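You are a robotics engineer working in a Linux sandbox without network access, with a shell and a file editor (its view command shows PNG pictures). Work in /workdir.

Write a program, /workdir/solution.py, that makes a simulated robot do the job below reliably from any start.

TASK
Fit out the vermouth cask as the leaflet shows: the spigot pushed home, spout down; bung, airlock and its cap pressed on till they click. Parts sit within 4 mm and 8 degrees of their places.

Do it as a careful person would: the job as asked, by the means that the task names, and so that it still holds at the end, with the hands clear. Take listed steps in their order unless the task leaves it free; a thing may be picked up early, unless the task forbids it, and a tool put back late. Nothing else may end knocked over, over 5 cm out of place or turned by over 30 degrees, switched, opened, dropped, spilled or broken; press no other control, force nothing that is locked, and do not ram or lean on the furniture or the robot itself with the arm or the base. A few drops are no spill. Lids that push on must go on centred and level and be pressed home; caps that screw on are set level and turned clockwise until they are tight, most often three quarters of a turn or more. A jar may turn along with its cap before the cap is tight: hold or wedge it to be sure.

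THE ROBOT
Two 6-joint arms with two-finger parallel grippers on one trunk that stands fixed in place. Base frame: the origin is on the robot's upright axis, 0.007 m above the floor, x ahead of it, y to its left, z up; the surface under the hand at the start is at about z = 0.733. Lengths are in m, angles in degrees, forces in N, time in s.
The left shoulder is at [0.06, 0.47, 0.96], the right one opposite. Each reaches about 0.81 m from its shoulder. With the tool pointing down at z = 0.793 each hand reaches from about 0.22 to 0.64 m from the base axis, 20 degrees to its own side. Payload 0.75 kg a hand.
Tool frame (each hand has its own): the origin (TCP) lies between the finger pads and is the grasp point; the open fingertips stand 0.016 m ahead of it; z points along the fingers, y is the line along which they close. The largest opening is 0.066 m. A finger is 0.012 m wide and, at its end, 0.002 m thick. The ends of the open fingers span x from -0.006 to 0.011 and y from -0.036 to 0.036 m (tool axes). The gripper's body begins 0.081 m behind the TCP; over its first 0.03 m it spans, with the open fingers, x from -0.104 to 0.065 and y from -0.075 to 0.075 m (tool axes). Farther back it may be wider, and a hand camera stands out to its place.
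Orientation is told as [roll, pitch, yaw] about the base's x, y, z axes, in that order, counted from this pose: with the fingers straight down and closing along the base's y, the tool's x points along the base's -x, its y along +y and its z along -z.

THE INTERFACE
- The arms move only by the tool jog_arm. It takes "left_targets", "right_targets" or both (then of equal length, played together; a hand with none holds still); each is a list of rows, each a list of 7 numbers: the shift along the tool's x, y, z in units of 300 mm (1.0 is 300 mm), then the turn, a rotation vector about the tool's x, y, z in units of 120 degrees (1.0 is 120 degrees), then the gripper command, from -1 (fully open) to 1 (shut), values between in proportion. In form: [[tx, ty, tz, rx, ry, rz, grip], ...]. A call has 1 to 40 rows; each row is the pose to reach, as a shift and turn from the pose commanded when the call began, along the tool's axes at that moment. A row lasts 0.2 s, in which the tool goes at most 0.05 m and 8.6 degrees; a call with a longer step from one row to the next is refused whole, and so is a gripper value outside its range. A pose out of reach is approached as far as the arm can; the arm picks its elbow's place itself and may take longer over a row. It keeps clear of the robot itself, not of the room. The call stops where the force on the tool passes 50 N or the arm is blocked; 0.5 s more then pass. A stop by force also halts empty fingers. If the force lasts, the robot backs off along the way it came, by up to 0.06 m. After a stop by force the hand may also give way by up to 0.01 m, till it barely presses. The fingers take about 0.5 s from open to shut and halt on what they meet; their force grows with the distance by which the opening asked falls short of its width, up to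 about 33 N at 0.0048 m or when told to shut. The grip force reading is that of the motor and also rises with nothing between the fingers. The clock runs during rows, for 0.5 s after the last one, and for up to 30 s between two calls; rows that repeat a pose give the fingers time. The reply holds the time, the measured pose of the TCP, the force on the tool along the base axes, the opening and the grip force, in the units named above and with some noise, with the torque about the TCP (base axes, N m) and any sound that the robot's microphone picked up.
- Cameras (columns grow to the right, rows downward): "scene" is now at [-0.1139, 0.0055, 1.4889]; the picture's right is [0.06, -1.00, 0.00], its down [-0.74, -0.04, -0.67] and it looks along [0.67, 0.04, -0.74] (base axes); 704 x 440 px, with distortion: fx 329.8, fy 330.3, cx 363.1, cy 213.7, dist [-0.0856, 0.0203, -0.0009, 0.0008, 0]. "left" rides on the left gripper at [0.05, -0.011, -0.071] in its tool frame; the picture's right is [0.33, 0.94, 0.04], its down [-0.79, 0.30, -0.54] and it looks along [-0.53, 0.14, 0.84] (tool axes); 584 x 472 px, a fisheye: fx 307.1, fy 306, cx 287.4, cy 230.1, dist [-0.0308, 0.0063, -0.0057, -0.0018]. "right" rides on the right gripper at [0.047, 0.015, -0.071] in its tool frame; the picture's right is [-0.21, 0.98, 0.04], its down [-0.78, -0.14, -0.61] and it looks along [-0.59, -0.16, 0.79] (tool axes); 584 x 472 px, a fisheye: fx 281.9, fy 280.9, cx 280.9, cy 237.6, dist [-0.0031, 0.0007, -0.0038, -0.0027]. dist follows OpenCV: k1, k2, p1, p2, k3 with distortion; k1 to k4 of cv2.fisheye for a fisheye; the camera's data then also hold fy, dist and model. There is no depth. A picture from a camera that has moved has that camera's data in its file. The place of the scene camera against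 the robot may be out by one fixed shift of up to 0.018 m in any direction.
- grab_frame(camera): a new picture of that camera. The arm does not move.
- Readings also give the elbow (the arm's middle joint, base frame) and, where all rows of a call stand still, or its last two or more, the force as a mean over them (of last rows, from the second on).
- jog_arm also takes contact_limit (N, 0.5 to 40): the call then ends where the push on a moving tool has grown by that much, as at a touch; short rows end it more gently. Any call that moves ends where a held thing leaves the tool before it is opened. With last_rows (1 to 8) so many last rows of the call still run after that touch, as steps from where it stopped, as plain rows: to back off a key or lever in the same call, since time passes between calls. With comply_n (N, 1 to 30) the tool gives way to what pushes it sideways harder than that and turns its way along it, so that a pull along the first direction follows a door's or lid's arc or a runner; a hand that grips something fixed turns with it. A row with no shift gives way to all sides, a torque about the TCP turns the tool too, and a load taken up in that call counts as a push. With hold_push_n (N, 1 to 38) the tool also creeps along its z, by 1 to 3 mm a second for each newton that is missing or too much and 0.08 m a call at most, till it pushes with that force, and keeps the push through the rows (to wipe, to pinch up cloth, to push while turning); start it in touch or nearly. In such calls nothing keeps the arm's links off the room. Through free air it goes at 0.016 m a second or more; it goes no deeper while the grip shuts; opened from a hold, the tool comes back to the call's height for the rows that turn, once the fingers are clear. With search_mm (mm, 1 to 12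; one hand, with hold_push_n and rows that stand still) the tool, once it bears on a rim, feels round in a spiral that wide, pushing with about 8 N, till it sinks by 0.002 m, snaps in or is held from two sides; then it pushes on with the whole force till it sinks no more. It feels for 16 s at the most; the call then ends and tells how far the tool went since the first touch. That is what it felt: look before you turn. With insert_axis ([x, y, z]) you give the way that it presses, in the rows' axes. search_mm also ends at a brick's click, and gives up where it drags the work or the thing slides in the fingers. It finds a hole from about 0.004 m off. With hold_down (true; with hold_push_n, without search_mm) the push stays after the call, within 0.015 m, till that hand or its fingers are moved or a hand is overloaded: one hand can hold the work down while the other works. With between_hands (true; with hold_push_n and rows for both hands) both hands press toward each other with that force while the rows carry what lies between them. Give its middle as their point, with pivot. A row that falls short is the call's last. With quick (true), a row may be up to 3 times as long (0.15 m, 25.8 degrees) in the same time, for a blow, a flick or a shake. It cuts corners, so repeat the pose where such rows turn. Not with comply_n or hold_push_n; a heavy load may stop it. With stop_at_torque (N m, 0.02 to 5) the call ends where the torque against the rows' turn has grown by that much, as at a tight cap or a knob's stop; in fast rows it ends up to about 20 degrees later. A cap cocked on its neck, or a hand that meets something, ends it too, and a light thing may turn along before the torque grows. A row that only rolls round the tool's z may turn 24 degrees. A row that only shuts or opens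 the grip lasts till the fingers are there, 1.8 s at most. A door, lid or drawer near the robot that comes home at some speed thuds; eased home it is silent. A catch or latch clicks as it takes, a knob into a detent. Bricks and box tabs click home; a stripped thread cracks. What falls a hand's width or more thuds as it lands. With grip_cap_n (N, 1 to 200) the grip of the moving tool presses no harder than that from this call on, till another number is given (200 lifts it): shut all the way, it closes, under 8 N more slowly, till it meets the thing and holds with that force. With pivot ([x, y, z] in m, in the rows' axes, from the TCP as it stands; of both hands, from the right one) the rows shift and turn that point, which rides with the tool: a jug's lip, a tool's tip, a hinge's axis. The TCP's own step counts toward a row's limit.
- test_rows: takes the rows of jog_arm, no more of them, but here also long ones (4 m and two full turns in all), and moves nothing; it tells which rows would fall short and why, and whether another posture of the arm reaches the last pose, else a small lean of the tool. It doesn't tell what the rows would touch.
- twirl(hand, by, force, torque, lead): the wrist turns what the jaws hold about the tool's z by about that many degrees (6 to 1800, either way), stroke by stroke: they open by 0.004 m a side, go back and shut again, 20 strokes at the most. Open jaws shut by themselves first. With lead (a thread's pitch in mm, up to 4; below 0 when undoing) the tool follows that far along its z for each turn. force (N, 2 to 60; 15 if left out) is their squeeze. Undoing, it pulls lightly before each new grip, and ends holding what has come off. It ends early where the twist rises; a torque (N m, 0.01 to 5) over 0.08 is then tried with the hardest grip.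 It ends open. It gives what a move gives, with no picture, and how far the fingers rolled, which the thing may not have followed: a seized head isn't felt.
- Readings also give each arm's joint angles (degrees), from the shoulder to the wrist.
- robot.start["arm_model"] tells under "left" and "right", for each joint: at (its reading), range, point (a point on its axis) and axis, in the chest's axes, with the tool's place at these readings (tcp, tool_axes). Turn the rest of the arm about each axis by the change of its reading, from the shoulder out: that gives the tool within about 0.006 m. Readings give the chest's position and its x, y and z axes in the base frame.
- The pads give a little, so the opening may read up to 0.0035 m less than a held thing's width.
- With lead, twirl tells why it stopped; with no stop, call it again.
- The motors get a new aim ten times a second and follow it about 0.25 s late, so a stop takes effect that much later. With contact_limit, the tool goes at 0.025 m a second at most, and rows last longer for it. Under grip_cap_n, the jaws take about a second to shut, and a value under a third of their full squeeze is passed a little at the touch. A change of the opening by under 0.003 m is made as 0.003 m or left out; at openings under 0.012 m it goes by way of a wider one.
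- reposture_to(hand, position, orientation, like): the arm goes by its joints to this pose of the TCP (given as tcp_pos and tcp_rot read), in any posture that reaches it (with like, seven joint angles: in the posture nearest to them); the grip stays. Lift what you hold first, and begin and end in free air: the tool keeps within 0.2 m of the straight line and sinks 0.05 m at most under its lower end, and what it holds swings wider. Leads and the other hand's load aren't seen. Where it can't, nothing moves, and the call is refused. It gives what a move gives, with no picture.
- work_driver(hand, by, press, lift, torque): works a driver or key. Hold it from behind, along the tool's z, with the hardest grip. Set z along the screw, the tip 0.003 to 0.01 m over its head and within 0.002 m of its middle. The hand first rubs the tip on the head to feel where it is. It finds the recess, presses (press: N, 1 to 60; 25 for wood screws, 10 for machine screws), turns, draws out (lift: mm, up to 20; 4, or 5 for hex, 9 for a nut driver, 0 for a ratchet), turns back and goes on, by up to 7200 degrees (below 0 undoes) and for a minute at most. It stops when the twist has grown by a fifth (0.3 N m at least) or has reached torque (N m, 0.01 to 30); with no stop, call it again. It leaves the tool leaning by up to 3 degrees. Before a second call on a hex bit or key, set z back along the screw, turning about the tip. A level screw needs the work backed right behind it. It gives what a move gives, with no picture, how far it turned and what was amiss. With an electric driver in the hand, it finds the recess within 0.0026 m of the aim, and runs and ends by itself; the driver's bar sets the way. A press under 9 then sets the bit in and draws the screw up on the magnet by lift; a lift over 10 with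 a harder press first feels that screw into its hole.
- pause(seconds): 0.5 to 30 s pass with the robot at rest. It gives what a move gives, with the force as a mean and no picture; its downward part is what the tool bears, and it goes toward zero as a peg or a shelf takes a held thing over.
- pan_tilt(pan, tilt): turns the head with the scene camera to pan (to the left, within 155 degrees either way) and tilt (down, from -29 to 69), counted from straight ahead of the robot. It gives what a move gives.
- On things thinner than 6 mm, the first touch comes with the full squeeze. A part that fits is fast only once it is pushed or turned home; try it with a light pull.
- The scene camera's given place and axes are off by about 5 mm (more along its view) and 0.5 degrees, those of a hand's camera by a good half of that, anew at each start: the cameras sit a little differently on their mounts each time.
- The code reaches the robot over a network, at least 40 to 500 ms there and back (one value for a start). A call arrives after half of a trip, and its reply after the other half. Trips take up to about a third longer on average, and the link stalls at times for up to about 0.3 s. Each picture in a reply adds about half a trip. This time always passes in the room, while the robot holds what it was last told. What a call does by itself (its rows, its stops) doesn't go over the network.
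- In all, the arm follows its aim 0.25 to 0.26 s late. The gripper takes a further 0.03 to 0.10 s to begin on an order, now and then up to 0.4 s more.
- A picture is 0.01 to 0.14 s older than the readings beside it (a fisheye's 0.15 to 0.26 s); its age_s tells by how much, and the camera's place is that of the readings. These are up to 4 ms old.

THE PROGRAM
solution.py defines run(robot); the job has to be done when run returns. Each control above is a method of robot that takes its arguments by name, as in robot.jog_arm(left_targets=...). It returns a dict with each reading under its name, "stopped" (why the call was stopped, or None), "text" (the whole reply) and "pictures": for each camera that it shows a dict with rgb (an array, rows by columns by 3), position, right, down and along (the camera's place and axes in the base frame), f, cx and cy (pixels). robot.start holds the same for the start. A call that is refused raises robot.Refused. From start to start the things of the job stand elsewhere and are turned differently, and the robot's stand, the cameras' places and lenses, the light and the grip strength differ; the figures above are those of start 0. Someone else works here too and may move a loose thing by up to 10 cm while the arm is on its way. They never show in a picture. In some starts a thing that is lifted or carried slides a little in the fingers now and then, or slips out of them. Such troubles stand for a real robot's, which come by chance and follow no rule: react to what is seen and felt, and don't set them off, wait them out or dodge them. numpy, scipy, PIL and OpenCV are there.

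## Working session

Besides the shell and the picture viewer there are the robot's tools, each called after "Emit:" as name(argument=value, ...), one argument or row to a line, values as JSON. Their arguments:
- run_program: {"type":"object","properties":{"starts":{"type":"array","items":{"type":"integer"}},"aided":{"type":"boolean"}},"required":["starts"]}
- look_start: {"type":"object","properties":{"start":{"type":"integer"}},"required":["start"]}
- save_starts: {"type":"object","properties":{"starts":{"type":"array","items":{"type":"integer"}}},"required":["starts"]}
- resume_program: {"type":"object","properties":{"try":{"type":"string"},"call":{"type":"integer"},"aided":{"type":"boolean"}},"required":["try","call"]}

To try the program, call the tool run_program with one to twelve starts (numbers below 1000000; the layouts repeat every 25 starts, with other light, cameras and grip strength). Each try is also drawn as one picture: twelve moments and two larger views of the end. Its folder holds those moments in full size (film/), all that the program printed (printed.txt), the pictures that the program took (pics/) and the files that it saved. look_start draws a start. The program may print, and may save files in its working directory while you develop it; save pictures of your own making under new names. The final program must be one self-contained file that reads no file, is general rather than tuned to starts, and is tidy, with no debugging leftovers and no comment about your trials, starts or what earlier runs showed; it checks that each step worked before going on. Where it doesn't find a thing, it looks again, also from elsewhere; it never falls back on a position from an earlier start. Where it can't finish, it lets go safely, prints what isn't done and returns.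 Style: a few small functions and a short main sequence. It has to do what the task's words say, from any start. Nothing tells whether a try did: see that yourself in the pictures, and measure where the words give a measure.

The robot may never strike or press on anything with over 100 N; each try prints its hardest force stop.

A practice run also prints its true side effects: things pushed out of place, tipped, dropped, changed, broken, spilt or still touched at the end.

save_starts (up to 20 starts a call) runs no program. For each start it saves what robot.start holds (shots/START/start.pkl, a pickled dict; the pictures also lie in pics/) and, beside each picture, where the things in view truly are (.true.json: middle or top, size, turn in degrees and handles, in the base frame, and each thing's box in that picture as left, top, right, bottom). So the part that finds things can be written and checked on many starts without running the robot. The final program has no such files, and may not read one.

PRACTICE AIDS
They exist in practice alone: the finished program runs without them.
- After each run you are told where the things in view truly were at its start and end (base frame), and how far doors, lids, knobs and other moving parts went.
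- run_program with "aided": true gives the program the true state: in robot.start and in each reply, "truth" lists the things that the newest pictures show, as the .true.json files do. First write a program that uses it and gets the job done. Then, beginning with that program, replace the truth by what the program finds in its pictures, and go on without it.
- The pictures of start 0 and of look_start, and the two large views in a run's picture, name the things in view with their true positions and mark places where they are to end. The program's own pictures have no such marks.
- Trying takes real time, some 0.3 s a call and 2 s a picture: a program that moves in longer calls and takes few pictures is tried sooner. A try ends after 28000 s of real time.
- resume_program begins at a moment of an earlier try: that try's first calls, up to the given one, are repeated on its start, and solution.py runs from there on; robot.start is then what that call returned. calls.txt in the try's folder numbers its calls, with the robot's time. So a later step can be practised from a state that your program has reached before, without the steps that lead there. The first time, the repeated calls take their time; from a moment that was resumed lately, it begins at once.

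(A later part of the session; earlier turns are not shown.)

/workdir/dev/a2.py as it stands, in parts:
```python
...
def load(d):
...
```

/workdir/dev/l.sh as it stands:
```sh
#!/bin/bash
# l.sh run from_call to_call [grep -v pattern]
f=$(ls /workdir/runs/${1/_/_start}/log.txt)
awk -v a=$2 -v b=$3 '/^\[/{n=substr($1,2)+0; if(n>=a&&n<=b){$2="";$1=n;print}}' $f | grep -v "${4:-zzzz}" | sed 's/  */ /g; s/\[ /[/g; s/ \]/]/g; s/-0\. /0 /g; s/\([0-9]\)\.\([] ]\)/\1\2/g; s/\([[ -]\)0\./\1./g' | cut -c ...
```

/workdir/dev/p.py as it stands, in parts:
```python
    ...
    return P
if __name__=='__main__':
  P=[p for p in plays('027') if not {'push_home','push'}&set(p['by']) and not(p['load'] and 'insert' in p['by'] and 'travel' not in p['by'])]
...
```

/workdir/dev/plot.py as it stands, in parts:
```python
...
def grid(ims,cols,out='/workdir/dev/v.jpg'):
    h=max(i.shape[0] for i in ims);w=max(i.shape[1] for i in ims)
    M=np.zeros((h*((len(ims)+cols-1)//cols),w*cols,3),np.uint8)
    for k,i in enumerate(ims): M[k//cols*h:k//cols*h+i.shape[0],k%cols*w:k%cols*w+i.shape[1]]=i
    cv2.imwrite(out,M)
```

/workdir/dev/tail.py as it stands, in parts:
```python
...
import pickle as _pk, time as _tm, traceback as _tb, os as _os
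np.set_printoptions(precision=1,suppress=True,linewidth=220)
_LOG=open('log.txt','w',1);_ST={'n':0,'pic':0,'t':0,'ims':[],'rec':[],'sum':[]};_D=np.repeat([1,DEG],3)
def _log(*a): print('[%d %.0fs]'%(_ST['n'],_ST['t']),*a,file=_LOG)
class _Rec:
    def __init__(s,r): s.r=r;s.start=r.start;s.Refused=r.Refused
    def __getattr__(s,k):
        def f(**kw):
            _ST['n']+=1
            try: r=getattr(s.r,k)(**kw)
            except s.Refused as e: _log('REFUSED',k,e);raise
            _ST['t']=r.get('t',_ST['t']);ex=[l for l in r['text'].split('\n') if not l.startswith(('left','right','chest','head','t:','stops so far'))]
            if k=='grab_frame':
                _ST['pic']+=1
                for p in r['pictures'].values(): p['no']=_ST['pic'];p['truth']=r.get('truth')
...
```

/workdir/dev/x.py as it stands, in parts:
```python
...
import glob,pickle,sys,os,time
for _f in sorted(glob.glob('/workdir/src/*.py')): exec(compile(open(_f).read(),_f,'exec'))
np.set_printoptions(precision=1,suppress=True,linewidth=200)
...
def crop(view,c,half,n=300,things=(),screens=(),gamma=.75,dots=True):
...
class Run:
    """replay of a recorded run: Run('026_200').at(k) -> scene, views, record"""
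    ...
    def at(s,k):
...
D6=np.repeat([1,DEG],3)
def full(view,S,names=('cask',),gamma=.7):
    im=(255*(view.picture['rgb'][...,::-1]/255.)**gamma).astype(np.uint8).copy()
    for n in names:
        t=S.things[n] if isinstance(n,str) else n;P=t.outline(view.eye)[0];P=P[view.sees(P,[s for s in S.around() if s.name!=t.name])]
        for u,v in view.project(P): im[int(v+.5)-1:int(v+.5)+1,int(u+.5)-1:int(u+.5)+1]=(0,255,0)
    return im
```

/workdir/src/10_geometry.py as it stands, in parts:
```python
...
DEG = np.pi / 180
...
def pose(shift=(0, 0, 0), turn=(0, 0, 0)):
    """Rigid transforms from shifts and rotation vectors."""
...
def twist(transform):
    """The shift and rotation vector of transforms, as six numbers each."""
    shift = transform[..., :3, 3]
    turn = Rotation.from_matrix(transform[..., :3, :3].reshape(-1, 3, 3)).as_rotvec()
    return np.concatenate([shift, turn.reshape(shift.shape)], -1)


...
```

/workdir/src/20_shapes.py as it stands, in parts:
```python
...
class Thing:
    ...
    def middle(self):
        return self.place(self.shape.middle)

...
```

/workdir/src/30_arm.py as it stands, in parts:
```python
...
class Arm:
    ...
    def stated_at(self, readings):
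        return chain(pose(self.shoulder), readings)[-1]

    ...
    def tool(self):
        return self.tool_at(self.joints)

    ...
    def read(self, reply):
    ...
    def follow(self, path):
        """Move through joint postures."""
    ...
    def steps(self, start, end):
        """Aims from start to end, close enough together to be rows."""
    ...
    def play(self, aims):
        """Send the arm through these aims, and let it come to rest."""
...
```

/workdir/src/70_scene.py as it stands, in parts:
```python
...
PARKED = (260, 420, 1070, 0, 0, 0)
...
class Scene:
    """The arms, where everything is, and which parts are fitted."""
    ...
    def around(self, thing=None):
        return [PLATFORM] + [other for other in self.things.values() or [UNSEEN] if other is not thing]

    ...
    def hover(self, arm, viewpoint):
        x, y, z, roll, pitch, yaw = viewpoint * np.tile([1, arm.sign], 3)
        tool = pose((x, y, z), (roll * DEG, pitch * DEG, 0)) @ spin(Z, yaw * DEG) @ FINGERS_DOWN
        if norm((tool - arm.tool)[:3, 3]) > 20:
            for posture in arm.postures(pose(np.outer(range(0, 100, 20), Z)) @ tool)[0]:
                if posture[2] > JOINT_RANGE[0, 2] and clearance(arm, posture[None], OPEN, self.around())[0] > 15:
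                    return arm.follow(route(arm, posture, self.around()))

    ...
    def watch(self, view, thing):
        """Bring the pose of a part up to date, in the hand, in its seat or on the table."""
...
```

View /workdir/dev/v.jpg

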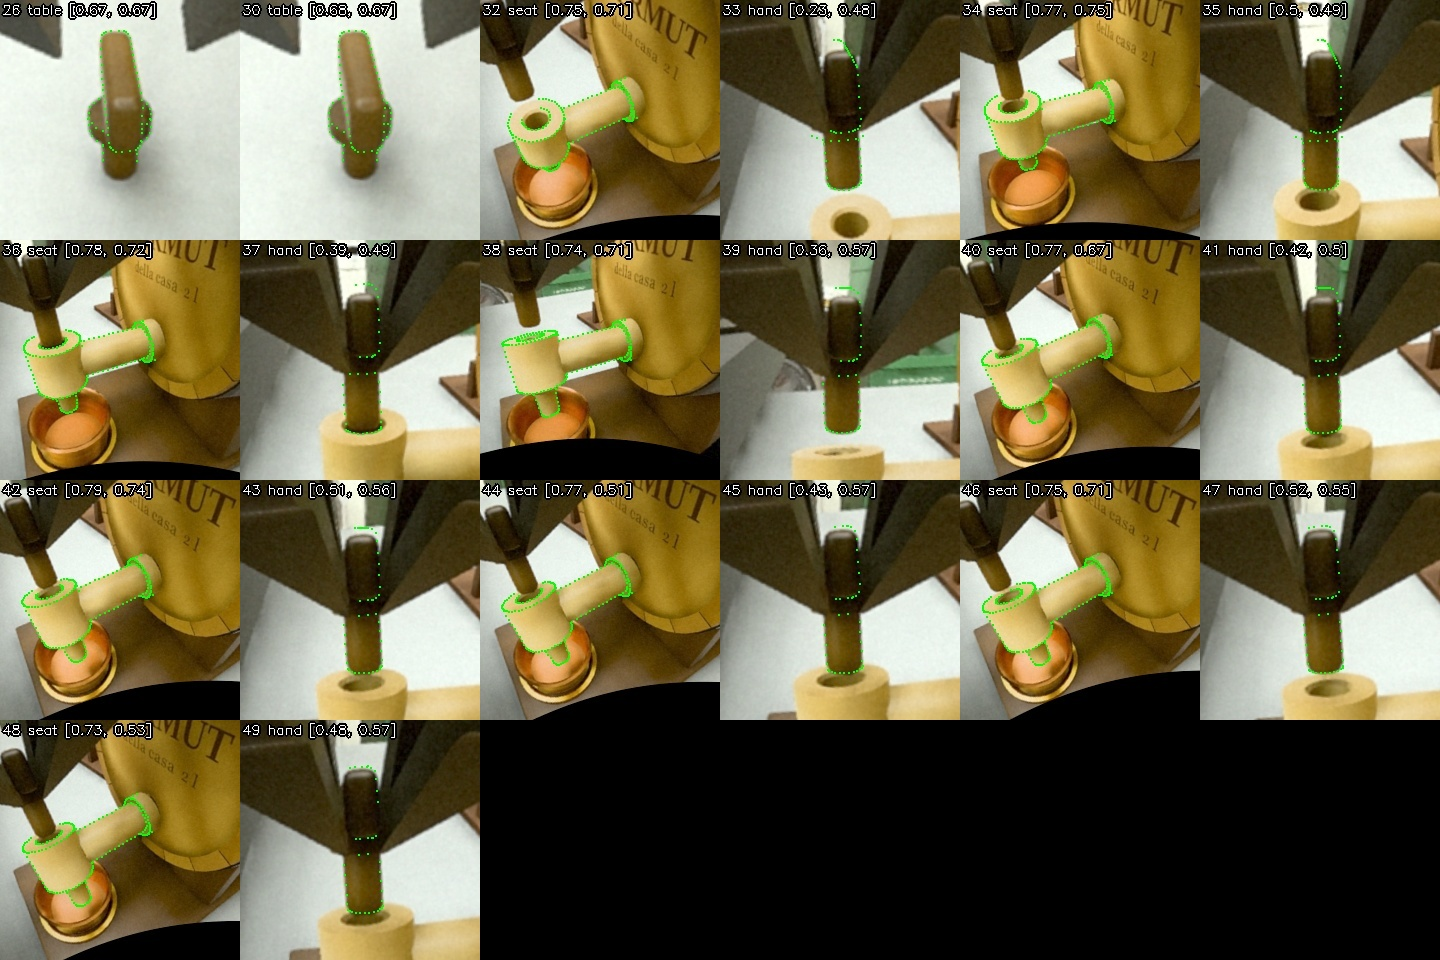

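```bash
cd /workdir/dev && cat > q1.py <<'E'
from x import *
R=Run('029_221')
for k in (0,1,2):
    print(k,R.rec[k]['kind'])
S,V,r=R.at(26)
v=V[0]
for n,t in S.things.items():
    print(n,t.middle.round(1),round(t.pose[2,2],2), t.pose[2,3].round(1), (np.array(v.truth[n]['centre'])*1e3,v.truth[n].get('foot_top_z'),v.truth[n]['size']) if n in v.truth else '')
print(S.arms[1].errors/np.array([D6,[DEG]*6,D6]))
print(S.arms[0].errors/np.array([D6,[DEG]*6,D6]))
cv2.imwrite('v.jpg',full(v,S,list(n for n in S.things if n!='table')))
S,V,r=R.at(0)
T={}
for v in V: T.update(v.truth)
for n,t in T.items(): print(n,t['centre'],t.get('foot_top_z'),t['size'],t.get('yaw'))
E
python3 q1.py
```

```text
0 survey
1 stock
2 visit
cask [341.8 176.9 841.7] 1.0 743.1 (array([347., 178., 841.]), [0.742, 0.94], [0.145, 0.28, 0.198])
leaflet [600.2 371.7 885.8] 1.0 742.7 (array([628., 376., 885.]), [0.742, 1.029], [0.454, 0.208, 0.287])
table [500.    0.  717.1] 1.0 742.1 
block [477.1 -47.4 782. ] 0.0 782.0 (array([481., -45., 782.]), [0.742, 0.823], [0.172, 0.081, 0.022])
rest [359.4 351.6 762.1] 1.0 741.8 (array([365., 353., 763.]), [0.742, 0.783], [0.121, 0.05, 0.041])
cup [236.5 173.7 766.2] 1.0 753.1 (array([242., 176., 767.]), [0.754, 0.781], [0.052, 0.052, 0.027])
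spigot [271.7 174.1 813.7] -0.02 822.5 (array([278., 176., 813.]), [0.789, 0.837], [0.027, 0.098, 0.044])
handle [ 568.8 -203.3  761.9] 1.0 742.0 (array([ 573., -202.,  762.]), [0.742, 0.782], [0.034, 0.018, 0.04])
bung [325.3  41.6 755.1] 1.0 741.9 (array([330.,  44., 755.]), [0.742, 0.768], [0.034, 0.034, 0.026])
airlock [ 251.1 -142.3  761.1] 0.0 761.1 (array([ 255., -140.,  761.]), [0.742, 0.78], [0.038, 0.038, 0.067])
float [ 371.5 -188.3  767.6] 1.0 741.8 (array([ 376., -187.,  768.]), [0.742, 0.793], [0.025, 0.025, 0.051])
cap [427.7 455.1 754.2] 1.0 741.3 (array([433., 455., 755.]), [0.742, 0.768], [0.045, 0.045, 0.026])
[[-2.  -2.  -0.7 -0.1 -0.4  0.1]
 [ 0.2  0.1  0.3 -0.2 -0.1  1.4]
 [-1.6  2.4 -4.2 -0.2 -0.2 -0.1]]
[[ 2.   2.   0.7 -0.2 -0.4  0.3]
 [ 0.8  0.3  0.4 -3.2  1.6 -0.8]
 [-0.6  3.1 -1.5 -0.  -0.3 -0.3]]
cask [0.347, 0.179, 0.841] [0.742, 0.94] [0.145, 0.28, 0.198] -88.0
spigot [0.374, 0.51, 0.755] [0.74, 0.769] [0.027, 0.098, 0.044] 4.0
handle [0.573, -0.202, 0.762] [0.742, 0.782] [0.034, 0.018, 0.04] -164.0
cup [0.458, 0.318, 0.755] [0.742, 0.769] [0.052, 0.052, 0.027] 137.0
float [0.376, -0.187, 0.768] [0.742, 0.793] [0.025, 0.025, 0.051] 104.0
bung [0.33, 0.044, 0.755] [0.742, 0.768] [0.034, 0.034, 0.026] -56.0
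airlock [0.255, -0.14, 0.761] [0.742, 0.78] [0.038, 0.038, 0.067] -38.0
cap [0.594, 0.071, 0.755] [0.742, 0.768] [0.045, 0.045, 0.026] -128.0
rest [0.365, 0.353, 0.763] [0.742, 0.783] [0.121, 0.05, 0.041] -79.0
block [0.481, -0.045, 0.782] [0.742, 0.823] [0.172, 0.081, 0.022] -110.0
leaflet [0.628, 0.376, 0.885] [0.742, 1.029] [0.454, 0.208, 0.287] -81.0
None [0.769, -0.576, 0.759] [0.742, 0.776] [0.257, 0.34, 0.034] 74.0
```

View /workdir/dev/v.jpg

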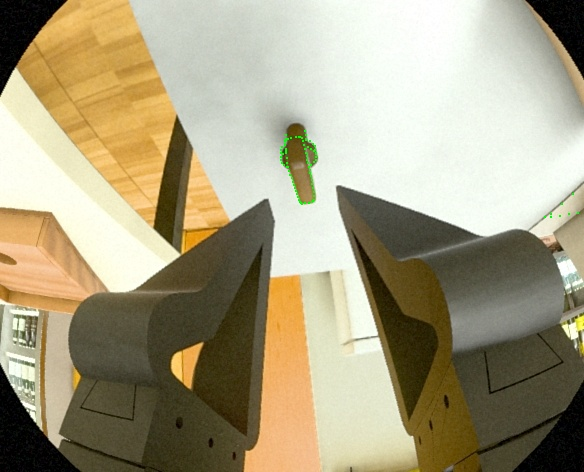

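```bash
cd /workdir && dev/l.sh 029_221 127 134; dev/l.sh 029_221 183 200 "cask"; dev/l.sh 029_221 219 300 "cask" | cut -c1-140
```

```text
127 watch#26 handle table [.67, .67] [-.1 1.3 -.2 0 0 .9]
129 settle 1 [-.3 -1 .4 0 -.2 .3] F [-14.2 -7.2 5.5]
133 SETBACK the right hand missed the handle ['_run_code', '<module>', 'run', 'assemble', 'fit_parts', 'carry', 'take']
183 watch#30 handle table [.68, .67] [0 .9 0 -.1 .1 2.7]
185 settle 1 [-.7 -.1 .1 -.2 -.2 -.3] F [-16.1 -7.7 4]
186 width 7.8
187 INSERT#31 handle right cost 2.7 tilt 30 h 30 w 8.3 at [237 173 817] q [72 52 45 11 55 -25]
190 watch#32 spigot seat [.75, .71] [.4 0 .2 .6 0 -.8] misfit [-.5 .1 .2 .8 -1.2 -.8]
190 watch#33 handle hand [.23, .48] [-7.8 -.1 -.8 1.7 9.8 -1.3] misfit [-2 .1 35.4 -11 -1.8 .4]
192 watch#34 spigot seat [.77, .75] [.3 -.4 -.2 -.4 -.8 .8] misfit [-.3 -.3 0 .4 -2 0]
192 watch#35 handle hand [.5, .49] [-.3 .2 -.1 -.3 0 .1] misfit [1.5 -.9 24 .6 .8 .2]
195 settle 3 [-.6 .6 .3 -.1 .1 -.2] F [5.8 16.6 -2.9]
197 watch#36 spigot seat [.78, .72] [-.9 .8 0 -.6 .8 4.9] misfit [-1.2 .5 0 -.2 -1.1 4.9]
197 watch#37 handle hand [.39, .49] [-.3 .1 -2 .1 13.7 .4] misfit [-.5 -6.4 19.2 -8.2 -.8 .2]
199 watch#38 spigot seat [.74, .71] [.3 -.1 .1 -.2 -.5 12.8] misfit [-.9 .4 .1 -.6 -1.6 17.7]
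199 watch#39 handle hand [.36, .57] [-.9 .4 .6 -.6 -4.1 -1.5] misfit [1.8 -1.6 24.8 16.7 -.4 .9]
200 settle 1 [-.7 -.1 .4 -.2 -.1 -0] F [-9.5 -28.4 -0]
219 watch#51 handle hand [.54, .56] [.3 -.2 .1 .1 .1 -0]
221 settle 2 [-.5 1.1 -.4 -.1 -.1 -.3] F [.8 1.5 5]
226 watch#52 handle table [.66, .68] [0 .5 -1.4 -.6 -.1 -.5]
272 survey#53
272 STOCK#54 missing []
272 VISIT#55 spigot left cost 1.4 tilt 18 h 59 w 19.2 at [320 177 822] q [-65 21 110 17 60 -75]
277 watch#56 spigot seat [.67, .36] [.4 0 1.2 -.5 .7 2.3] misfit [-.4 .7 1.7 .7 -2.2 30.4]
279 settle 1 [.4 -.5 -.6 .1 .1 -.1] F [-6.4 8.6 4.7]
280 width 17.6
281 watch#57 spigot hand [.71, .72] [-.9 -1.1 -.7 -.3 .5 -.6] misfit [.1 .3 1 1.4 -1.6 30.2]
284 settle 1 [.6 0 -.3 -.2 .1 -.2] F [-2.2 8.6 .6]
288 watch#58 spigot seat [.72, .69] [-1.3 .1 -.4 0 -1.2 .1] misfit [-1.1 .3 .3 .2 -1.2 -.1]
288 VISIT#59 handle right cost 1.9 tilt 30 h 30 w 8.3 at [570 -203 742] q [29 38 87 -8 26 13]
294 watch#60 handle table [.7, .69] [0 1.1 -.2 -.1 .1 .8]
296 settle 1 [-.2 -1.3 .5 -.1 .2 -0] F [-13.8 -6.8 5.5]
297 width 7.8
298 INSERT#61 handle right cost 2.7 tilt 30 h 30 w 8.3 at [238 173 817] q [72 52 45 12 55 -25]
```

```bash
cd /workdir && sed -n 128,135p runs/029_start221/calls.txt | cut -c1-400; ls runs/029_start221; dev/l.sh 029_221 298 400 "cask" | cut -c1-140
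```

```text
128 332.1 s jog_arm
129 333.9 s jog_arm
130 335.5 s jog_arm
131 337.9 s jog_arm
132 339.5 s jog_arm
133 341.9 s jog_arm
134 342.9 s reposture_to
135 343.9 s reposture_to
calls.txt
film
film.png
log.txt
pics
plays.pkl
printed.txt
rec.pkl
solution.py
w
298 INSERT#61 handle right cost 2.7 tilt 30 h 30 w 8.3 at [238 173 817] q [72 52 45 12 55 -25]
301 watch#62 spigot seat [.76, .71] [0 -.3 -.2 .4 .1 -.4] misfit [-1.1 0 0 .6 -1.1 -.5]
301 watch#63 handle hand [.26, .54] [-9.9 -1.5 6.7 .9 10.7 1.1] misfit [1.9 4 29 -11.6 -.2 -1.9]
303 watch#64 spigot seat [.76, .76] [.4 .5 0 .1 -.7 .1] misfit [-.7 .5 0 .7 -1.8 -.4]
303 watch#65 handle hand [.55, .59] [0 -.1 .1 .1 0 -.2] misfit [.7 .2 22.9 .1 .7 -.2]
304 settle 1 [.3 -.6 -.1 .3 0 -0] F [10.6 23.5 -4.3]
306 watch#66 spigot seat [.79, .73] [-.4 -.5 0 0 .2 -.5] misfit [-1.1 -.1 0 .6 -1.6 -.9]
306 watch#67 handle hand [.57, .6] [.4 -.1 .2 -.1 .3 -.1] misfit [-.3 -.3 7.7 -1 -.2 .3]
308 settle 1 [-.4 -.3 .5 0 0 .1] F [4 12.7 -1]
312 watch#68 spigot seat [.73, .6] [.3 .2 .1 -.1 -.4 .4] misfit [-.8 .2 .1 .6 -2.1 -.5]
312 watch#69 handle seat [.67, .6] [-.4 -.8 -1.3 -.2 -.5 .5] misfit [-.1 -.5 -.1 .1 -.1 .5]
312 VISIT#70 bung left cost .8 tilt 10 h 23 w 34.3 at [325 42 741] q [-60 49 63 2 78 11]
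318 watch#71 bung table [.75, .74] [.6 .2 1 -.1 0 .1]
320 settle 1 [-.4 -.3 .6 .1 -.2 -.1] F [.8 -2.8 5.1]
321 width 30.0
322 INSERT#72 bung left cost 1.3 tilt 10 h 23 w 34.3 at [389 178 928] q [-46 12 90 8 72 131]
325 watch#73 bung hand [.59, .63] [0 -.4 .1 .2 .2 0] misfit [.6 .5 26.9 .5 -.4 -.2]
327 watch#74 bung hand [.62, .65] [-.1 -.1 -.1 0 .2 0] misfit [.1 -.6 16.9 .2 -.3 .1]
329 settle 2 [.2 0 .5 .2 0 .1] F [-11 10.2 -3.7]
331 watch#75 bung hand [.64, .65] [0 0 -.2 0 0 0] misfit [-.1 .2 3.3 -.1 .1 .1]
333 TEXT jog_arm ['heard: snap']
333 push 6 F [7.3 -8.4 19.4] [.7 .5 .6 0 -.4 .1] w 32.2
334 push 0 F [-4.7 4.3 7.2] [.6 .6 .7 0 -.4 .1] w 32.2
338 watch#76 bung seat [.66, .67] [-.4 -.4 -.7 .1 0 .7] misfit [.2 .2 0 .2 -.4 -.2]
338 VISIT#77 airlock right cost 1.0 tilt 13 h 52 w 38.3 at [225 -122 762] q [52 26 106 12 56 -98]
345 watch#78 airlock table [.43, .44] [-.9 0 .3 -.6 -.2 .1]
347 settle 1 [0 -.5 .2 -.1 0 -.2] F [3.7 3 5.7]
348 width 37.0
349 INSERT#79 airlock right cost 3.2 tilt 80 h 52 w 38.3 at [389 179 938] q [69 42 64 -104 22 -71]
352 watch#80 airlock hand [.52, .56] [0 -.2 .4 .1 .2 .5] misfit [-.4 -1.4 28.7 -.2 -.1 -.2]
354 watch#81 airlock hand [.53, .56] [-.2 0 .1 0 .1 .2] misfit [0 -.8 24.6 -.4 -.1 -.1]
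358 settle 4 [-1.9 .5 .5 0 0 -.1] F [4.1 11.6 -6.3]
360 watch#82 airlock hand [.59, .6] [0 -.1 .1 0 0 -0] misfit [0 -.5 8.8 0 0 .3]
362 push 6 F [-1.9 -7.9 10.8] [.3 -.5 1.1 .3 .1 .1] w 36.8
363 push 12 F [4 7.2 14.9] [.2 -.8 1 .3 .3 .3] w 36.8
364 push 18 F [7.5 13.3 20.4] [.4 -1 .8 .3 .2 .3] w 36.8
365 TEXT jog_arm ['heard: snap']
365 push 24 F [10.5 18.7 25.1] [1.2 -.4 -2.9 .1 -.5 -.4] w 36.7
366 push 0 F [2.9 2.5 4] [1.1 .2 -2.7 -.1 -.2 .1] w 36.5
370 watch#83 airlock seat [.63, .62] [-1.3 -.4 2.7 .3 .2 0] misfit [-.2 -.2 0 .1 0 .1]
370 VISIT#84 float right cost 2.5 tilt 60 h 49 w 9.1 at [372 -188 742] q [18 29 122 -95 -58 34]
374 watch#85 float table [.61, .6] [-1.7 .1 -.5 -.3 0 -.4]
376 settle 1 [.5 .3 -.1 -.1 .3 0] F [-9.6 -4.5 7.4]
377 width 7.7
378 INSERT#86 float right cost 4.6 tilt 60 h 49 w 9.1 at [390 178 963] q [63 44 38 -1 38 2]
381 watch#87 float hand [.52, .56] [0 .3 -.2 0 .6 .1] misfit [.2 -.8 55 .4 -.7 -.2]
383 watch#88 float hand [.54, .56] [-.1 -.2 -.1 .1 .4 -.2] misfit [-4.8 -.9 43.7 .2 -.9 .1]
386 settle 3 [-.4 .3 -.6 .1 .2 -.1] F [-1.7 -3 -8.6]
388 watch#89 float hand [.57, .58] [0 .1 -.1 0 .4 .1] misfit [-.3 -.2 39.7 -.1 .2 -.1]
390 watch#90 float hand [.57, .58] [0 .2 .1 0 .1 .1] misfit [-.5 -.7 52.6 -.3 .2 -.1]
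394 settle 4 [-1.5 .1 -.2 .1 -.2 -.2] F [-.2 1.5 -5.8]
396 watch#91 float hand [.58, .59] [-.1 0 0 0 .2 -0] misfit [-3.1 -1.4 38.9 -.1 .3 -0]
```

```bash
cd /workdir/dev && cat > q1.py <<'E'
from x import *
R=Run('029_221');ims=[]
for k in (33,51,63,65):
    S,V,r=R.at(k);v=V[0];t=S.things['handle']
    tr=v.truth['handle'];print(k,t.middle+[5,2,0],np.array(tr['centre'])*1e3,tr['foot_top_z'],(v.tool[:3,:3].T@(np.array(tr['centre'])*1e3-t.middle-[5,2,0])), v.tool[2,:3])
    ims.append(crop(v,t.middle,35,400,[t],S.around()))
    S.watch(v,t);print('   after',t.middle+[5,2,0])
    ims.append(crop(v,t.middle,35,400,[t],S.around()))
grid(ims,4)
E
python3 q1.py
```

```text
33 [237.9 173.1 866.4] [238. 184. 868.] [0.842, 0.894] [-10.2  -0.6   4.1] [-0.5 -0.  -0.9]
   after [238.5 176.2 871. ]
51 [ 581.6 -198.8  797.5] [ 582. -200.  795.] [0.769, 0.821] [ 1.3 -1.3  2.1] [-0.5  0.  -0.9]
   after [ 581.5 -199.   797.2]
63 [241.3 172.2 865.2] [243. 182. 866.] [0.843, 0.889] [-8.8 -2.   4.2] [-0.5 -0.  -0.9]
   after [242.3 179.3 867.1]
65 [241.7 174.7 858.6] [242. 174. 859.] [0.838, 0.88] [ 0.3 -0.3 -0.8] [-0.7 -0.  -0.7]
   after [241.9 174.8 858.5]
```

View /workdir/dev/v.jpg

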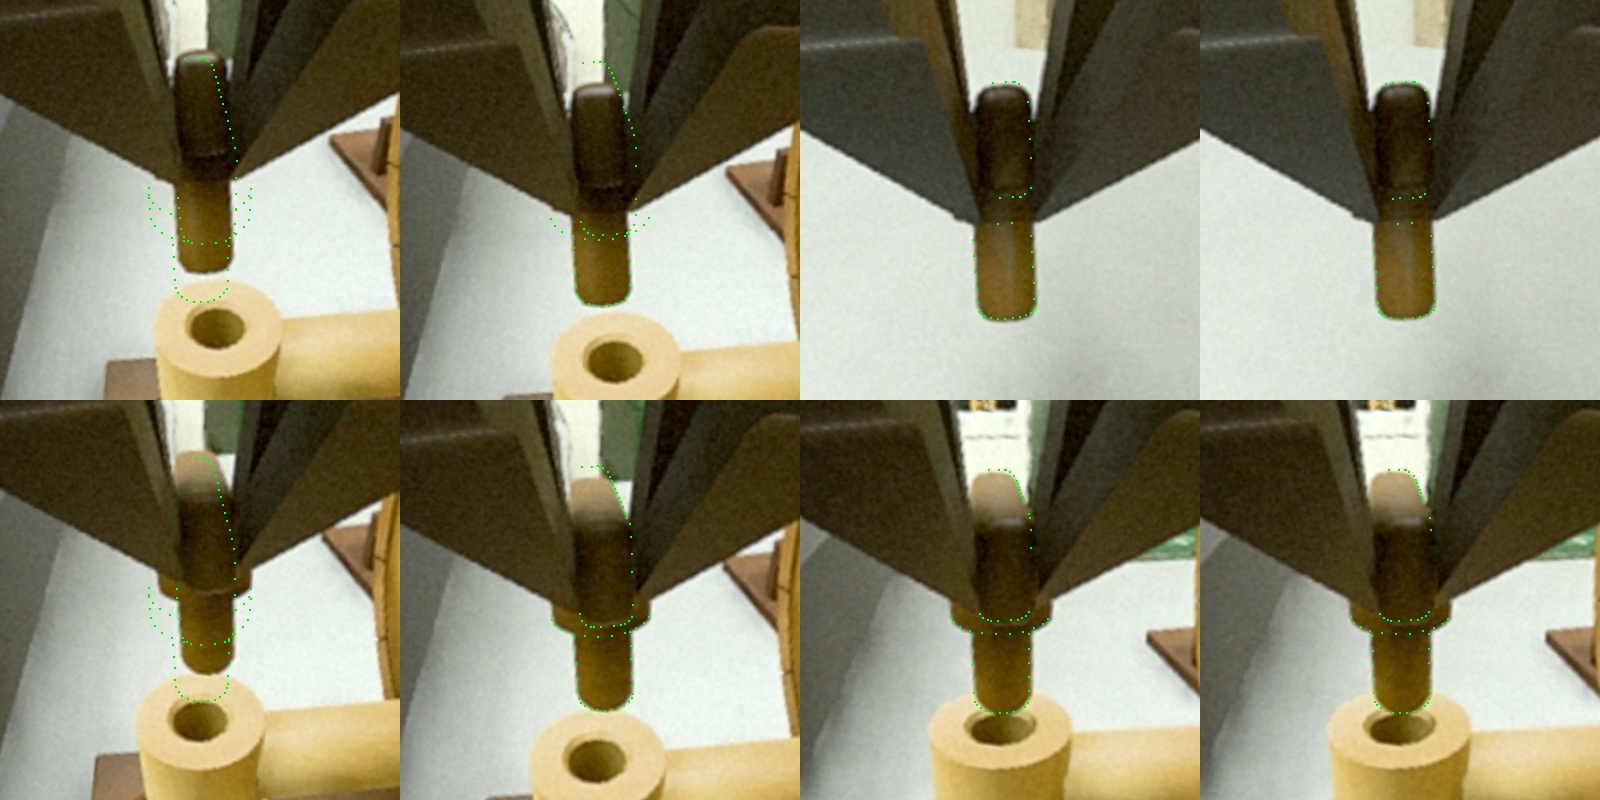

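```bash
cd /workdir && sed -n 184,189p runs/029_start221/calls.txt; cat > solution.py <<'E'
import numpy as np
def run(robot):
    def show(tag,r=None):
        p=robot.grab_frame(camera='right')
        t=[t for t in p['truth'] if 'handle' in t['name']]
        print(tag,p['right_tcp_pos'],p['right_gripper_width'],p['right_grip_force'],r and r['right_gripper_width'],t and (t[0]['centre'],t[0]['foot_top_z'],t[0]['yaw']))
    show('before')
    r=robot.jog_arm(right_targets=[[0,0,0,0,0,0,1]]*3);show('shut',r)
    u=np.array([-.5,0,-.866])*35/300
    r=robot.jog_arm(right_targets=[[*(u*k),0,0,0,1] for k in (.33,.66,1,1,1)]);show('lifted',r)
    r=robot.jog_arm(right_targets=[[*(u*k),0,0,0,1] for k in (1,2,3,3,3)]);show('lifted',r)
    r=robot.pause(seconds=5);show('paused',r)
E
```

```text
184 479.5 s jog_arm
185 481.3 s jog_arm
186 482.9 s jog_arm
187 484.7 s jog_arm
188 488.5 s jog_arm
189 491.8 s jog_arm
```

Emit:
resume_program(
  try="029_start221",
  call=129,
  aided=true,
)

```text
start 221: the program crashed; ended at 334 s after 1 calls; force stops 0; side effects: none; picture: runs/030_start221/film.png
truly, at the start (base frame, m): vermouth cask middle [0.347, 0.179, 0.841], turned -88.0 degrees; wooden spigot middle [0.374, 0.51, 0.755], turned 4.0 degrees; spigot handle middle [0.573, -0.202, 0.762], turned -164.0 degrees; copper drip cup middle [0.458, 0.318, 0.755], turned 137.0 degrees; airlock float middle [0.376, -0.187, 0.768], turned 104.0 degrees; bored bung middle [0.33, 0.044, 0.755], turned -56.0 degrees; airlock body middle [0.255, -0.14, 0.761], turned -38.0 degrees; airlock cap middle [0.594, 0.071, 0.755], turned -128.0 degrees; fittings block middle [0.481, -0.045, 0.782], turned -110.0 degrees; tap rest middle [0.365, 0.353, 0.763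], turned -79.0 degrees
truly, at the end (base frame, m): vermouth cask middle [0.347, 0.178, 0.841], turned -88.0 degrees; wooden spigot middle [0.278, 0.176, 0.813], turned -88.0 degrees; spigot handle middle [0.573, -0.202, 0.762], turned -164.0 degrees; copper drip cup middle [0.242, 0.176, 0.767], turned -62.0 degrees; airlock float middle [0.376, -0.187, 0.768], turned 104.0 degrees; bored bung middle [0.33, 0.044, 0.755], turned -56.0 degrees; airlock body middle [0.255, -0.14, 0.761], turned -38.0 degrees; airlock cap middle [0.433, 0.455, 0.755], turned 175.0 degrees; fittings block middle [0.481, -0.045, 0.782], turned -110.0 degrees; tap rest middle [0.365, 0.353, 0.763], turned -79.0 degrees; bread tray middle [0.769, -0.576, 0.759], turned 74.0 degrees; leaflet middle [0.628, 0.376, 0.885], turned -81.0 degrees
Traceback (most recent call last):
  File "solution.py", line 7, in run
    show('before')
    ~~~~^^^^^^^^^^
  File "solution.py", line 6, in show
    print(tag,p['right_tcp_pos'],p['right_gripper_width'],p['right_grip_force'],r and r['right_gripper_width'],t and (t[0]['centre'],t[0]['foot_top_z'],t[0]['yaw']))
              ~^^^^^^^^^^^^^^^^^
KeyError: 'right_tcp_pos'
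```

```bash
cd /workdir && sed -i "s/print(tag,p\['right_tcp_pos'\],p\['right_gripper_width'\],p\['right_grip_force'\],r and r\['right_gripper_width'\]/print(tag,r and (r['right_tcp_pos'],r['right_gripper_width'],r['right_grip_force'])/" solution.py; grep print solution.py
```

```text
        print(tag,r and (r['right_tcp_pos'],r['right_gripper_width'],r['right_grip_force']),t and (t[0]['centre'],t[0]['foot_top_z'],t[0]['yaw']))
```

Emit:
resume_program(
  try="029_start221",
  call=129,
  aided=true,
)

```text
start 221: the program ran to its end; ended at 347 s after 9 calls; force stops 0; side effects: vc key is still touched; picture: runs/031_start221/film.png
truly, at the start (base frame, m): vermouth cask middle [0.347, 0.179, 0.841], turned -88.0 degrees; wooden spigot middle [0.374, 0.51, 0.755], turned 4.0 degrees; spigot handle middle [0.573, -0.202, 0.762], turned -164.0 degrees; copper drip cup middle [0.458, 0.318, 0.755], turned 137.0 degrees; airlock float middle [0.376, -0.187, 0.768], turned 104.0 degrees; bored bung middle [0.33, 0.044, 0.755], turned -56.0 degrees; airlock body middle [0.255, -0.14, 0.761], turned -38.0 degrees; airlock cap middle [0.594, 0.071, 0.755], turned -128.0 degrees; fittings block middle [0.481, -0.045, 0.782], turned -110.0 degrees; tap rest middle [0.365, 0.353, 0.763], turned -79.0 degrees
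truly, at the end (base frame, m): vermouth cask middle [0.347, 0.178, 0.841], turned -88.0 degrees; wooden spigot middle [0.278, 0.176, 0.813], turned -88.0 degrees; spigot handle middle [0.57, -0.205, 0.878], turned -155.0 degrees; copper drip cup middle [0.242, 0.176, 0.767], turned -62.0 degrees; airlock float middle [0.376, -0.187, 0.768], turned 104.0 degrees; bored bung middle [0.33, 0.044, 0.755], turned -56.0 degrees; airlock body middle [0.255, -0.14, 0.761], turned -38.0 degrees; airlock cap middle [0.433, 0.455, 0.755], turned 175.0 degrees; fittings block middle [0.481, -0.045, 0.782], turned -110.0 degrees; tap rest middle [0.365, 0.353, 0.763], turned -79.0 degrees; bread tray middle [0.769, -0.576, 0.759], turned 74.0 degrees; leaflet middle [0.628, 0.376, 0.885], turned -81.0 degrees
before None ([0.573, -0.202, 0.762], [0.742, 0.782], -164.0)
shut ([0.5712, -0.2028, 0.782], 0.0167, 32.6) ([0.573, -0.203, 0.762], [0.742, 0.783], -155.0)
lifted ([0.5669, -0.2058, 0.7938], 0.0167, 32.8) ([0.568, -0.206, 0.774], [0.754, 0.795], -155.0)
lifted ([0.5696, -0.2044, 0.8973], 0.0167, 32.7) ([0.57, -0.205, 0.878], [0.857, 0.898], -155.0)
paused ([0.5696, -0.2044, 0.8974], 0.0167, 33.0) ([0.57, -0.205, 0.878], [0.857, 0.898], -155.0)
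```

```bash
cd /workdir/dev && cat p.py; cat > q2.py <<'E'
from x import *
def plays(run):
    out=[]
    with open('/workdir/runs/%s/plays.pkl'%run.replace('_','_start'),'rb') as f:
        while f.peek(1): out.append(pickle.load(f))
    return out
if __name__=='__main__':
  for p in plays(sys.argv[1]):
    if int(sys.argv[2])<=p['call']<=int(sys.argv[3]):
        print(p['call'],p['side'][0],p['by'][-3:],len(p['aims']),'q',((p['q']+p['off'])/DEG).round(),'err',(p['q']+p['off']-p['goal'])/DEG,'aim-q',(p['aims'][-1]-p['q'])/DEG,p['heading'][1:3],p['F'].round())
E
python3 q2.py 029_221 380 409 | sed 's/  */ /g'
```

```text
from x import *
def plays(pat):
    P=[]
    for d in sorted(glob.glob('/workdir/runs/%s*/plays.pkl'%pat)):
        with open(d,'rb') as f:
            while f.peek(1): P.append(dict(pickle.load(f),run=d.split('/')[-2]))
    return P
if __name__=='__main__':
  P=[p for p in plays('027') if not {'push_home','push'}&set(p['by']) and not(p['load'] and 'insert' in p['by'] and 'travel' not in p['by'])]
  a=Run('027_200').at(1)[0].arms[0]
  q=np.array([p['q']+p['off'] for p in P]);lag=np.array([p['aims'][-1]-p['q'] for p in P])/DEG;dq=np.array([p['q']-p['q0'] for p in P])/DEG;H=np.array([p['heading'] for p in P]);da=np.array([p['aims'][-1]-p['aim0'] for p in P])/DEG
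  M=[]
  for p,j in zip(P,q): a.heading=p['heading'];M.append(a.lag(j)/DEG)
  M=np.array(M);e=lag-M;mv=np.abs(da).max(1)>0
  grid([panel([(np.clip(dq[m,j],-2,2),np.clip(e[m,j],-.6,.6)) for m in (mv&(H[:,j]>.9),mv&(H[:,j]<-.9),mv&(abs(H[:,j])<.9),~mv)],'j%d err vs dq'%(j+1)) for j in range(6)],3)
  np.set_printoptions(precision=2)
  call=np.array([p['call'] for p in P]);st=np.array(['settle' in p['by'] for p in P]);small=np.abs(dq).max(1)<1.5
  k=np.flatnonzero(st[1:]&st[:-1]&(np.diff(call)==1)&small[1:])+1
  for j in range(6):
    same=k[(H[k,j]*H[k-1,j]>.95)];rev=k[(H[k,j]*H[k-1,j]<-.95)]
    print(j+1,'same n',len(same),'corr %.2f'%np.corrcoef(e[same,j],e[same-1,j])[0,1],'sd(e) %.2f sd(de) %.2f'%(e[same,j].std(),(e[same,j]-e[same-1,j]).std()),'| rev n',len(rev),'e*H mean %.2f sd %.2f'%((e[rev,j]*H[rev,j]).mean(),(e[rev,j]*H[rev,j]).std()))
  for r in sorted({p['run'] for p in P}):
   for s in('left','right'):
    m=np.array([p['run']==r and p['side']==s for p in P])&mv
    print(r,s,'+',np.array([e[m&(H[:,j]>.9)&(dq[:,j]>.3),j].mean() for j in range(6)]),'-',np.array([e[m&(H[:,j]<-.9)&(dq[:,j]<-.3),j].mean() for j in range(6)]),'sd',np.array([e[m&(H[:,j]>.9)&(dq[:,j]>.3),j].std() for j in range(6)]))
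  n=0
  for i in k:
    if i+3 in k and i+2 in k and i+1 in k and i-1 not in k and n<4:
        n+=1
        for m in range(i-1,i+4): print(call[m],'H',H[m,:3],'e',e[m],'cart',twist(inv(a.tool_at(P[m]['goal']))@a.tool_at(q[m]))/D6)
        print()
380 r ['insert', 'travel', 'follow'] 32 q [63. 44. 37. -1. 38. 2.] err [ 0.1 0.3 -0.3 -0.3 0.3 0.2] aim-q [ 0. -0.6 -0.5 0.4 -0.4 -0.2] [ 1. -1.] [-15. -31. -10.]
382 r ['insert', 'line', 'follow'] 2 q [63. 43. 42. -1. 34. 2.] err [ 0.1 0.2 0.2 -0.1 -0.5 -0.1] aim-q [-0.1 -3.1 -0.3 0.2 0. -0.1] [-1. 1.] [17. 34. 7.]
384 r ['settle', 'line', 'follow'] 1 q [63. 41. 47. -2. 31. 2.] err [ 0. 0.3 0. -0.2 -0.2 0.1] aim-q [ 0.1 -3.1 -0.1 0.1 -0.3 0.1] [-1. 1.] [17. 32. 6.]
385 r ['settle', 'line', 'follow'] 1 q [63. 41. 47. -2. 30. 2.] err [ 0. 0. 0.4 -0.2 -0.3 0.1] aim-q [ 0.1 -2.9 -0.5 0.3 0.1 -0. ] [-1. 0.9] [16. 32. 6.]
386 r ['settle', 'line', 'follow'] 1 q [63. 41. 47. -2. 31. 2.] err [ 0.1 0. -0.3 -0.2 0.5 0.1] aim-q [-0. -2.9 -0.5 0.4 -0.6 -0.1] [-1. -1.] [-2. -3. -9.]
387 r ['insert', 'line', 'follow'] 6 q [63. 41. 48. -2. 29. 2.] err [ 0.1 -0.1 -0.5 -0.1 -0. 0. ] aim-q [-0.1 -2.8 0.4 0.3 -0.5 -0. ] [-1. 1.] [14. 29. 7.]
389 r ['insert', 'line', 'follow'] 2 q [63. 41. 46. -2. 31. 2.] err [ 0. -0.1 -0.3 -0.3 0.1 0.4] aim-q [-0.1 -1.4 -0.5 0.4 -0.2 -0.5] [ 0.1 -1. ] [ -9. -18. -8.]
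391 r ['settle', 'line', 'follow'] 1 q [63. 41. 47. -2. 30. 2.] err [ 0.1 0.1 -0.6 -0.3 0.5 0.3] aim-q [-0.1 -2.6 0.5 0.5 -1. -0.5] [-0.7 1. ] [11. 22. 6.]
392 r ['settle', 'line', 'follow'] 1 q [63. 41. 47. -2. 30. 2.] err [ 0.1 0.1 -0.3 -0.4 0.1 0.2] aim-q [-0.2 -2.9 0.2 0.5 -0.5 -0.4] [-1. 1.] [ 2. 5. -4.]
393 r ['settle', 'line', 'follow'] 1 q [63. 41. 47. -2. 30. 2.] err [ 0.1 0.1 -0.3 -0.4 0.1 0.2] aim-q [-0.2 -2.9 0.2 0.5 -0.6 -0.4] [-1. 1.] [-0. 1. -6.]
394 r ['settle', 'line', 'follow'] 1 q [63. 41. 47. -2. 30. 2.] err [ 0.1 0.1 -0.3 -0.4 0.1 0.2] aim-q [-0.2 -2.9 0.2 0.5 -0.6 -0.4] [-1. 1.] [-0. 1. -6.]
395 r ['insert', 'line', 'follow'] 6 q [63. 40. 49. -2. 28. 2.] err [-0.1 -0.1 -0.3 0.2 -0.1 -0.2] aim-q [-0.1 -2.7 0.2 -0.1 -0.4 0.1] [-1. 1.] [13. 26. 5.]
397 r ['push_home', 'line', 'follow'] 13 q [63. 40. 56. -4. 20. 4.] err [-0.1 -0.3 -0.2 -1.1 -1.2 1.1] aim-q [-0.1 -1.2 0.1 0.9 0.7 -0.9] [0. 1.] [15. 28. 8.]
398 r ['settle', 'line', 'follow'] 1 q [63. 40. 56. -2. 20. 3.] err [-0.2 -0.3 -0.2 0.1 -1.2 -0.2] aim-q [ 0.1 -0. 0.1 0. 1.1 0. ] [1. 1.] [ 8. 15. 9.]
399 r ['settle', 'line', 'follow'] 1 q [63. 40. 56. -3. 20. 3.] err [-0.1 -0.3 -0.2 -0.5 -1.2 0.3] aim-q [ 0.2 -0. 0.1 0.5 1.1 -0.2] [1. 1.] [4. 4. 6.]
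400 r ['settle', 'line', 'follow'] 1 q [63. 40. 56. -2. 20. 2.] err [-0.1 -0.4 -0.1 0.2 -1.1 -0.5] aim-q [ 0.3 0. 0. -0.1 1. 0.4] [1. 1.] [-2. -5. 4.]
401 r ['settle', 'line', 'follow'] 1 q [63. 40. 56. -2. 20. 2.] err [-0.2 -0.4 -0.2 0.1 -1. -0.3] aim-q [ 0.3 0. 0.1 -0.2 0.9 0.5] [1. 1.] [-2. -7. 3.]
402 r ['push_home', 'let_go', 'set_grip'] 1 q [63. 40. 56. -3. 20. 2.] err [-0.2 -0.3 -0.2 -0.2 -1.2 -0.2] aim-q [ 0.3 -0. 0.1 0.1 1.1 0.4] [1. 1.] [ 6. 10. 3.]
403 r ['push_home', 'let_go', 'set_grip'] 1 q [63. 40. 56. -3. 19. 3.] err [-0.2 -0.3 -0.1 -0.2 -1.5 -0.2] aim-q [ 0.3 -0. -0. 0.1 1.4 0.3] [1. 1.] [ 7. 14. 4.]
404 r ['let_go', 'line', 'follow'] 7 q [63. 29. 74. -5. 10. 5.] err [ 0.1 -0.7 3.7 -1.5 -6. 1.4] aim-q [ 0.1 -2. -3.8 1.4 5.5 -1.2] [-1. 1.] [11. 23. 1.]
406 l ['carry', 'visit', 'set_grip'] 1 q [-15. -29. 116. 0. 94. -15.] err [-0.1 -0.1 0. -0. 0.1 -0.1] aim-q [ 0.3 -1.1 -0.1 -0.1 0.1 -0.1] [-1. 1.] [ 8. -2. 3.]
408 r ['travel', 'hover', 'follow'] 30 q [ 12. -30. 122. 2. 86. 12.] err [-2.3 -1.9 6.8 2.1 -7.1 -2.2] aim-q [ 2.2 0.7 -6.9 -2. 7.3 2.4] [-1. 1.] [11. 3. 4.]
```

```bash
cd /workdir/dev && python3 - <<'E'
from q2 import *
P={p['call']:p for p in plays('029_221')}
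src=''.join(open(f).read() for f in sorted(glob.glob('/workdir/src/*.py')))
src+='''
np.set_printoptions(precision=1,suppress=True,linewidth=220)
def run(robot):
    S=Scene(robot);L,a=S.arms
    S.hover(L,PARKED)
    A=%r
    a.follow(np.linspace(a.joints,A[0][0],20))
    for aim0,aims in A:
        a.play(a.steps(a.aim,np.array(aim0)))
        rows = twist(inv(a.stated_at(a.aim)) @ a.stated_at(np.array(aims))) / np.repeat([300, 120 * DEG], 3)
        print(robot.test_rows(right_targets=np.c_[rows,-np.ones(len(rows))].tolist())['text'])
        a.play(list(np.array(aims)));print(a.reading/DEG,(a.aim-a.reading)/DEG)
'''%[(P[k]['aim0'].tolist(),P[k]['aims'].tolist()) for k in (397,404)]
open('/workdir/solution.py','w').write(src)
print(P[404]['aim0']/DEG);print(P[404]['aims']/DEG)
E
```

```text
[63.4 40.1 55.8 -2.3 20.9  1.5]
[[63.3 37.8 57.1 -2.5 19.6  1.4]
 [63.2 35.5 58.4 -2.7 18.2  1.4]
 [63.2 33.7 60.9 -2.8 17.5  1.6]
 [63.2 32.  63.3 -3.  16.8  1.7]
 [63.2 30.4 65.5 -3.1 16.2  1.9]
 [63.3 28.8 67.7 -3.3 15.7  2. ]
 [63.3 27.2 69.8 -3.4 15.2  2.2]]
```

Emit:
run_program(
  starts=[221],
  aided=true,
)

```text
start 221: the program ran to its end; ended at 23 s after 11 calls; force stops 0; side effects: none; picture: runs/032_start221/film.png
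truly, at the start (base frame, m): vermouth cask middle [0.347, 0.179, 0.841], turned -88.0 degrees; wooden spigot middle [0.374, 0.51, 0.755], turned 4.0 degrees; spigot handle middle [0.573, -0.202, 0.762], turned -164.0 degrees; copper drip cup middle [0.458, 0.318, 0.755], turned 137.0 degrees; airlock float middle [0.376, -0.187, 0.768], turned 104.0 degrees; bored bung middle [0.33, 0.044, 0.755], turned -56.0 degrees; airlock body middle [0.255, -0.14, 0.761], turned -38.0 degrees; airlock cap middle [0.594, 0.071, 0.755], turned -128.0 degrees; fittings block middle [0.481, -0.045, 0.782], turned -110.0 degrees; tap rest middle [0.365, 0.353, 0.763], turned -79.0 degrees
truly, at the end (base frame, m): vermouth cask middle [0.347, 0.179, 0.841], turned -88.0 degrees; wooden spigot middle [0.374, 0.51, 0.755], turned 4.0 degrees; spigot handle middle [0.573, -0.202, 0.762], turned -164.0 degrees; copper drip cup middle [0.458, 0.318, 0.755], turned 137.0 degrees; airlock float middle [0.376, -0.187, 0.768], turned 104.0 degrees; bored bung middle [0.33, 0.044, 0.755], turned -56.0 degrees; airlock body middle [0.255, -0.14, 0.761], turned -38.0 degrees; airlock cap middle [0.594, 0.071, 0.755], turned -128.0 degrees; fittings block middle [0.481, -0.045, 0.782], turned -110.0 degrees; tap rest middle [0.365, 0.353, 0.763], turned -79.0 degrees; leaflet middle [0.628, 0.376, 0.885], turned -81.0 degrees
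every row is in reach
[63.1 39.3 55.8 -2.8 20.8  1.8] [ 0.  -0.4 -0.   0.4 -0.3 -0.3]
every row is in reach
[63.2 30.3 69.7 -1.8 15.5  0.7] [ 0.1 -3.   0.1 -1.6 -0.2  1.5]
```

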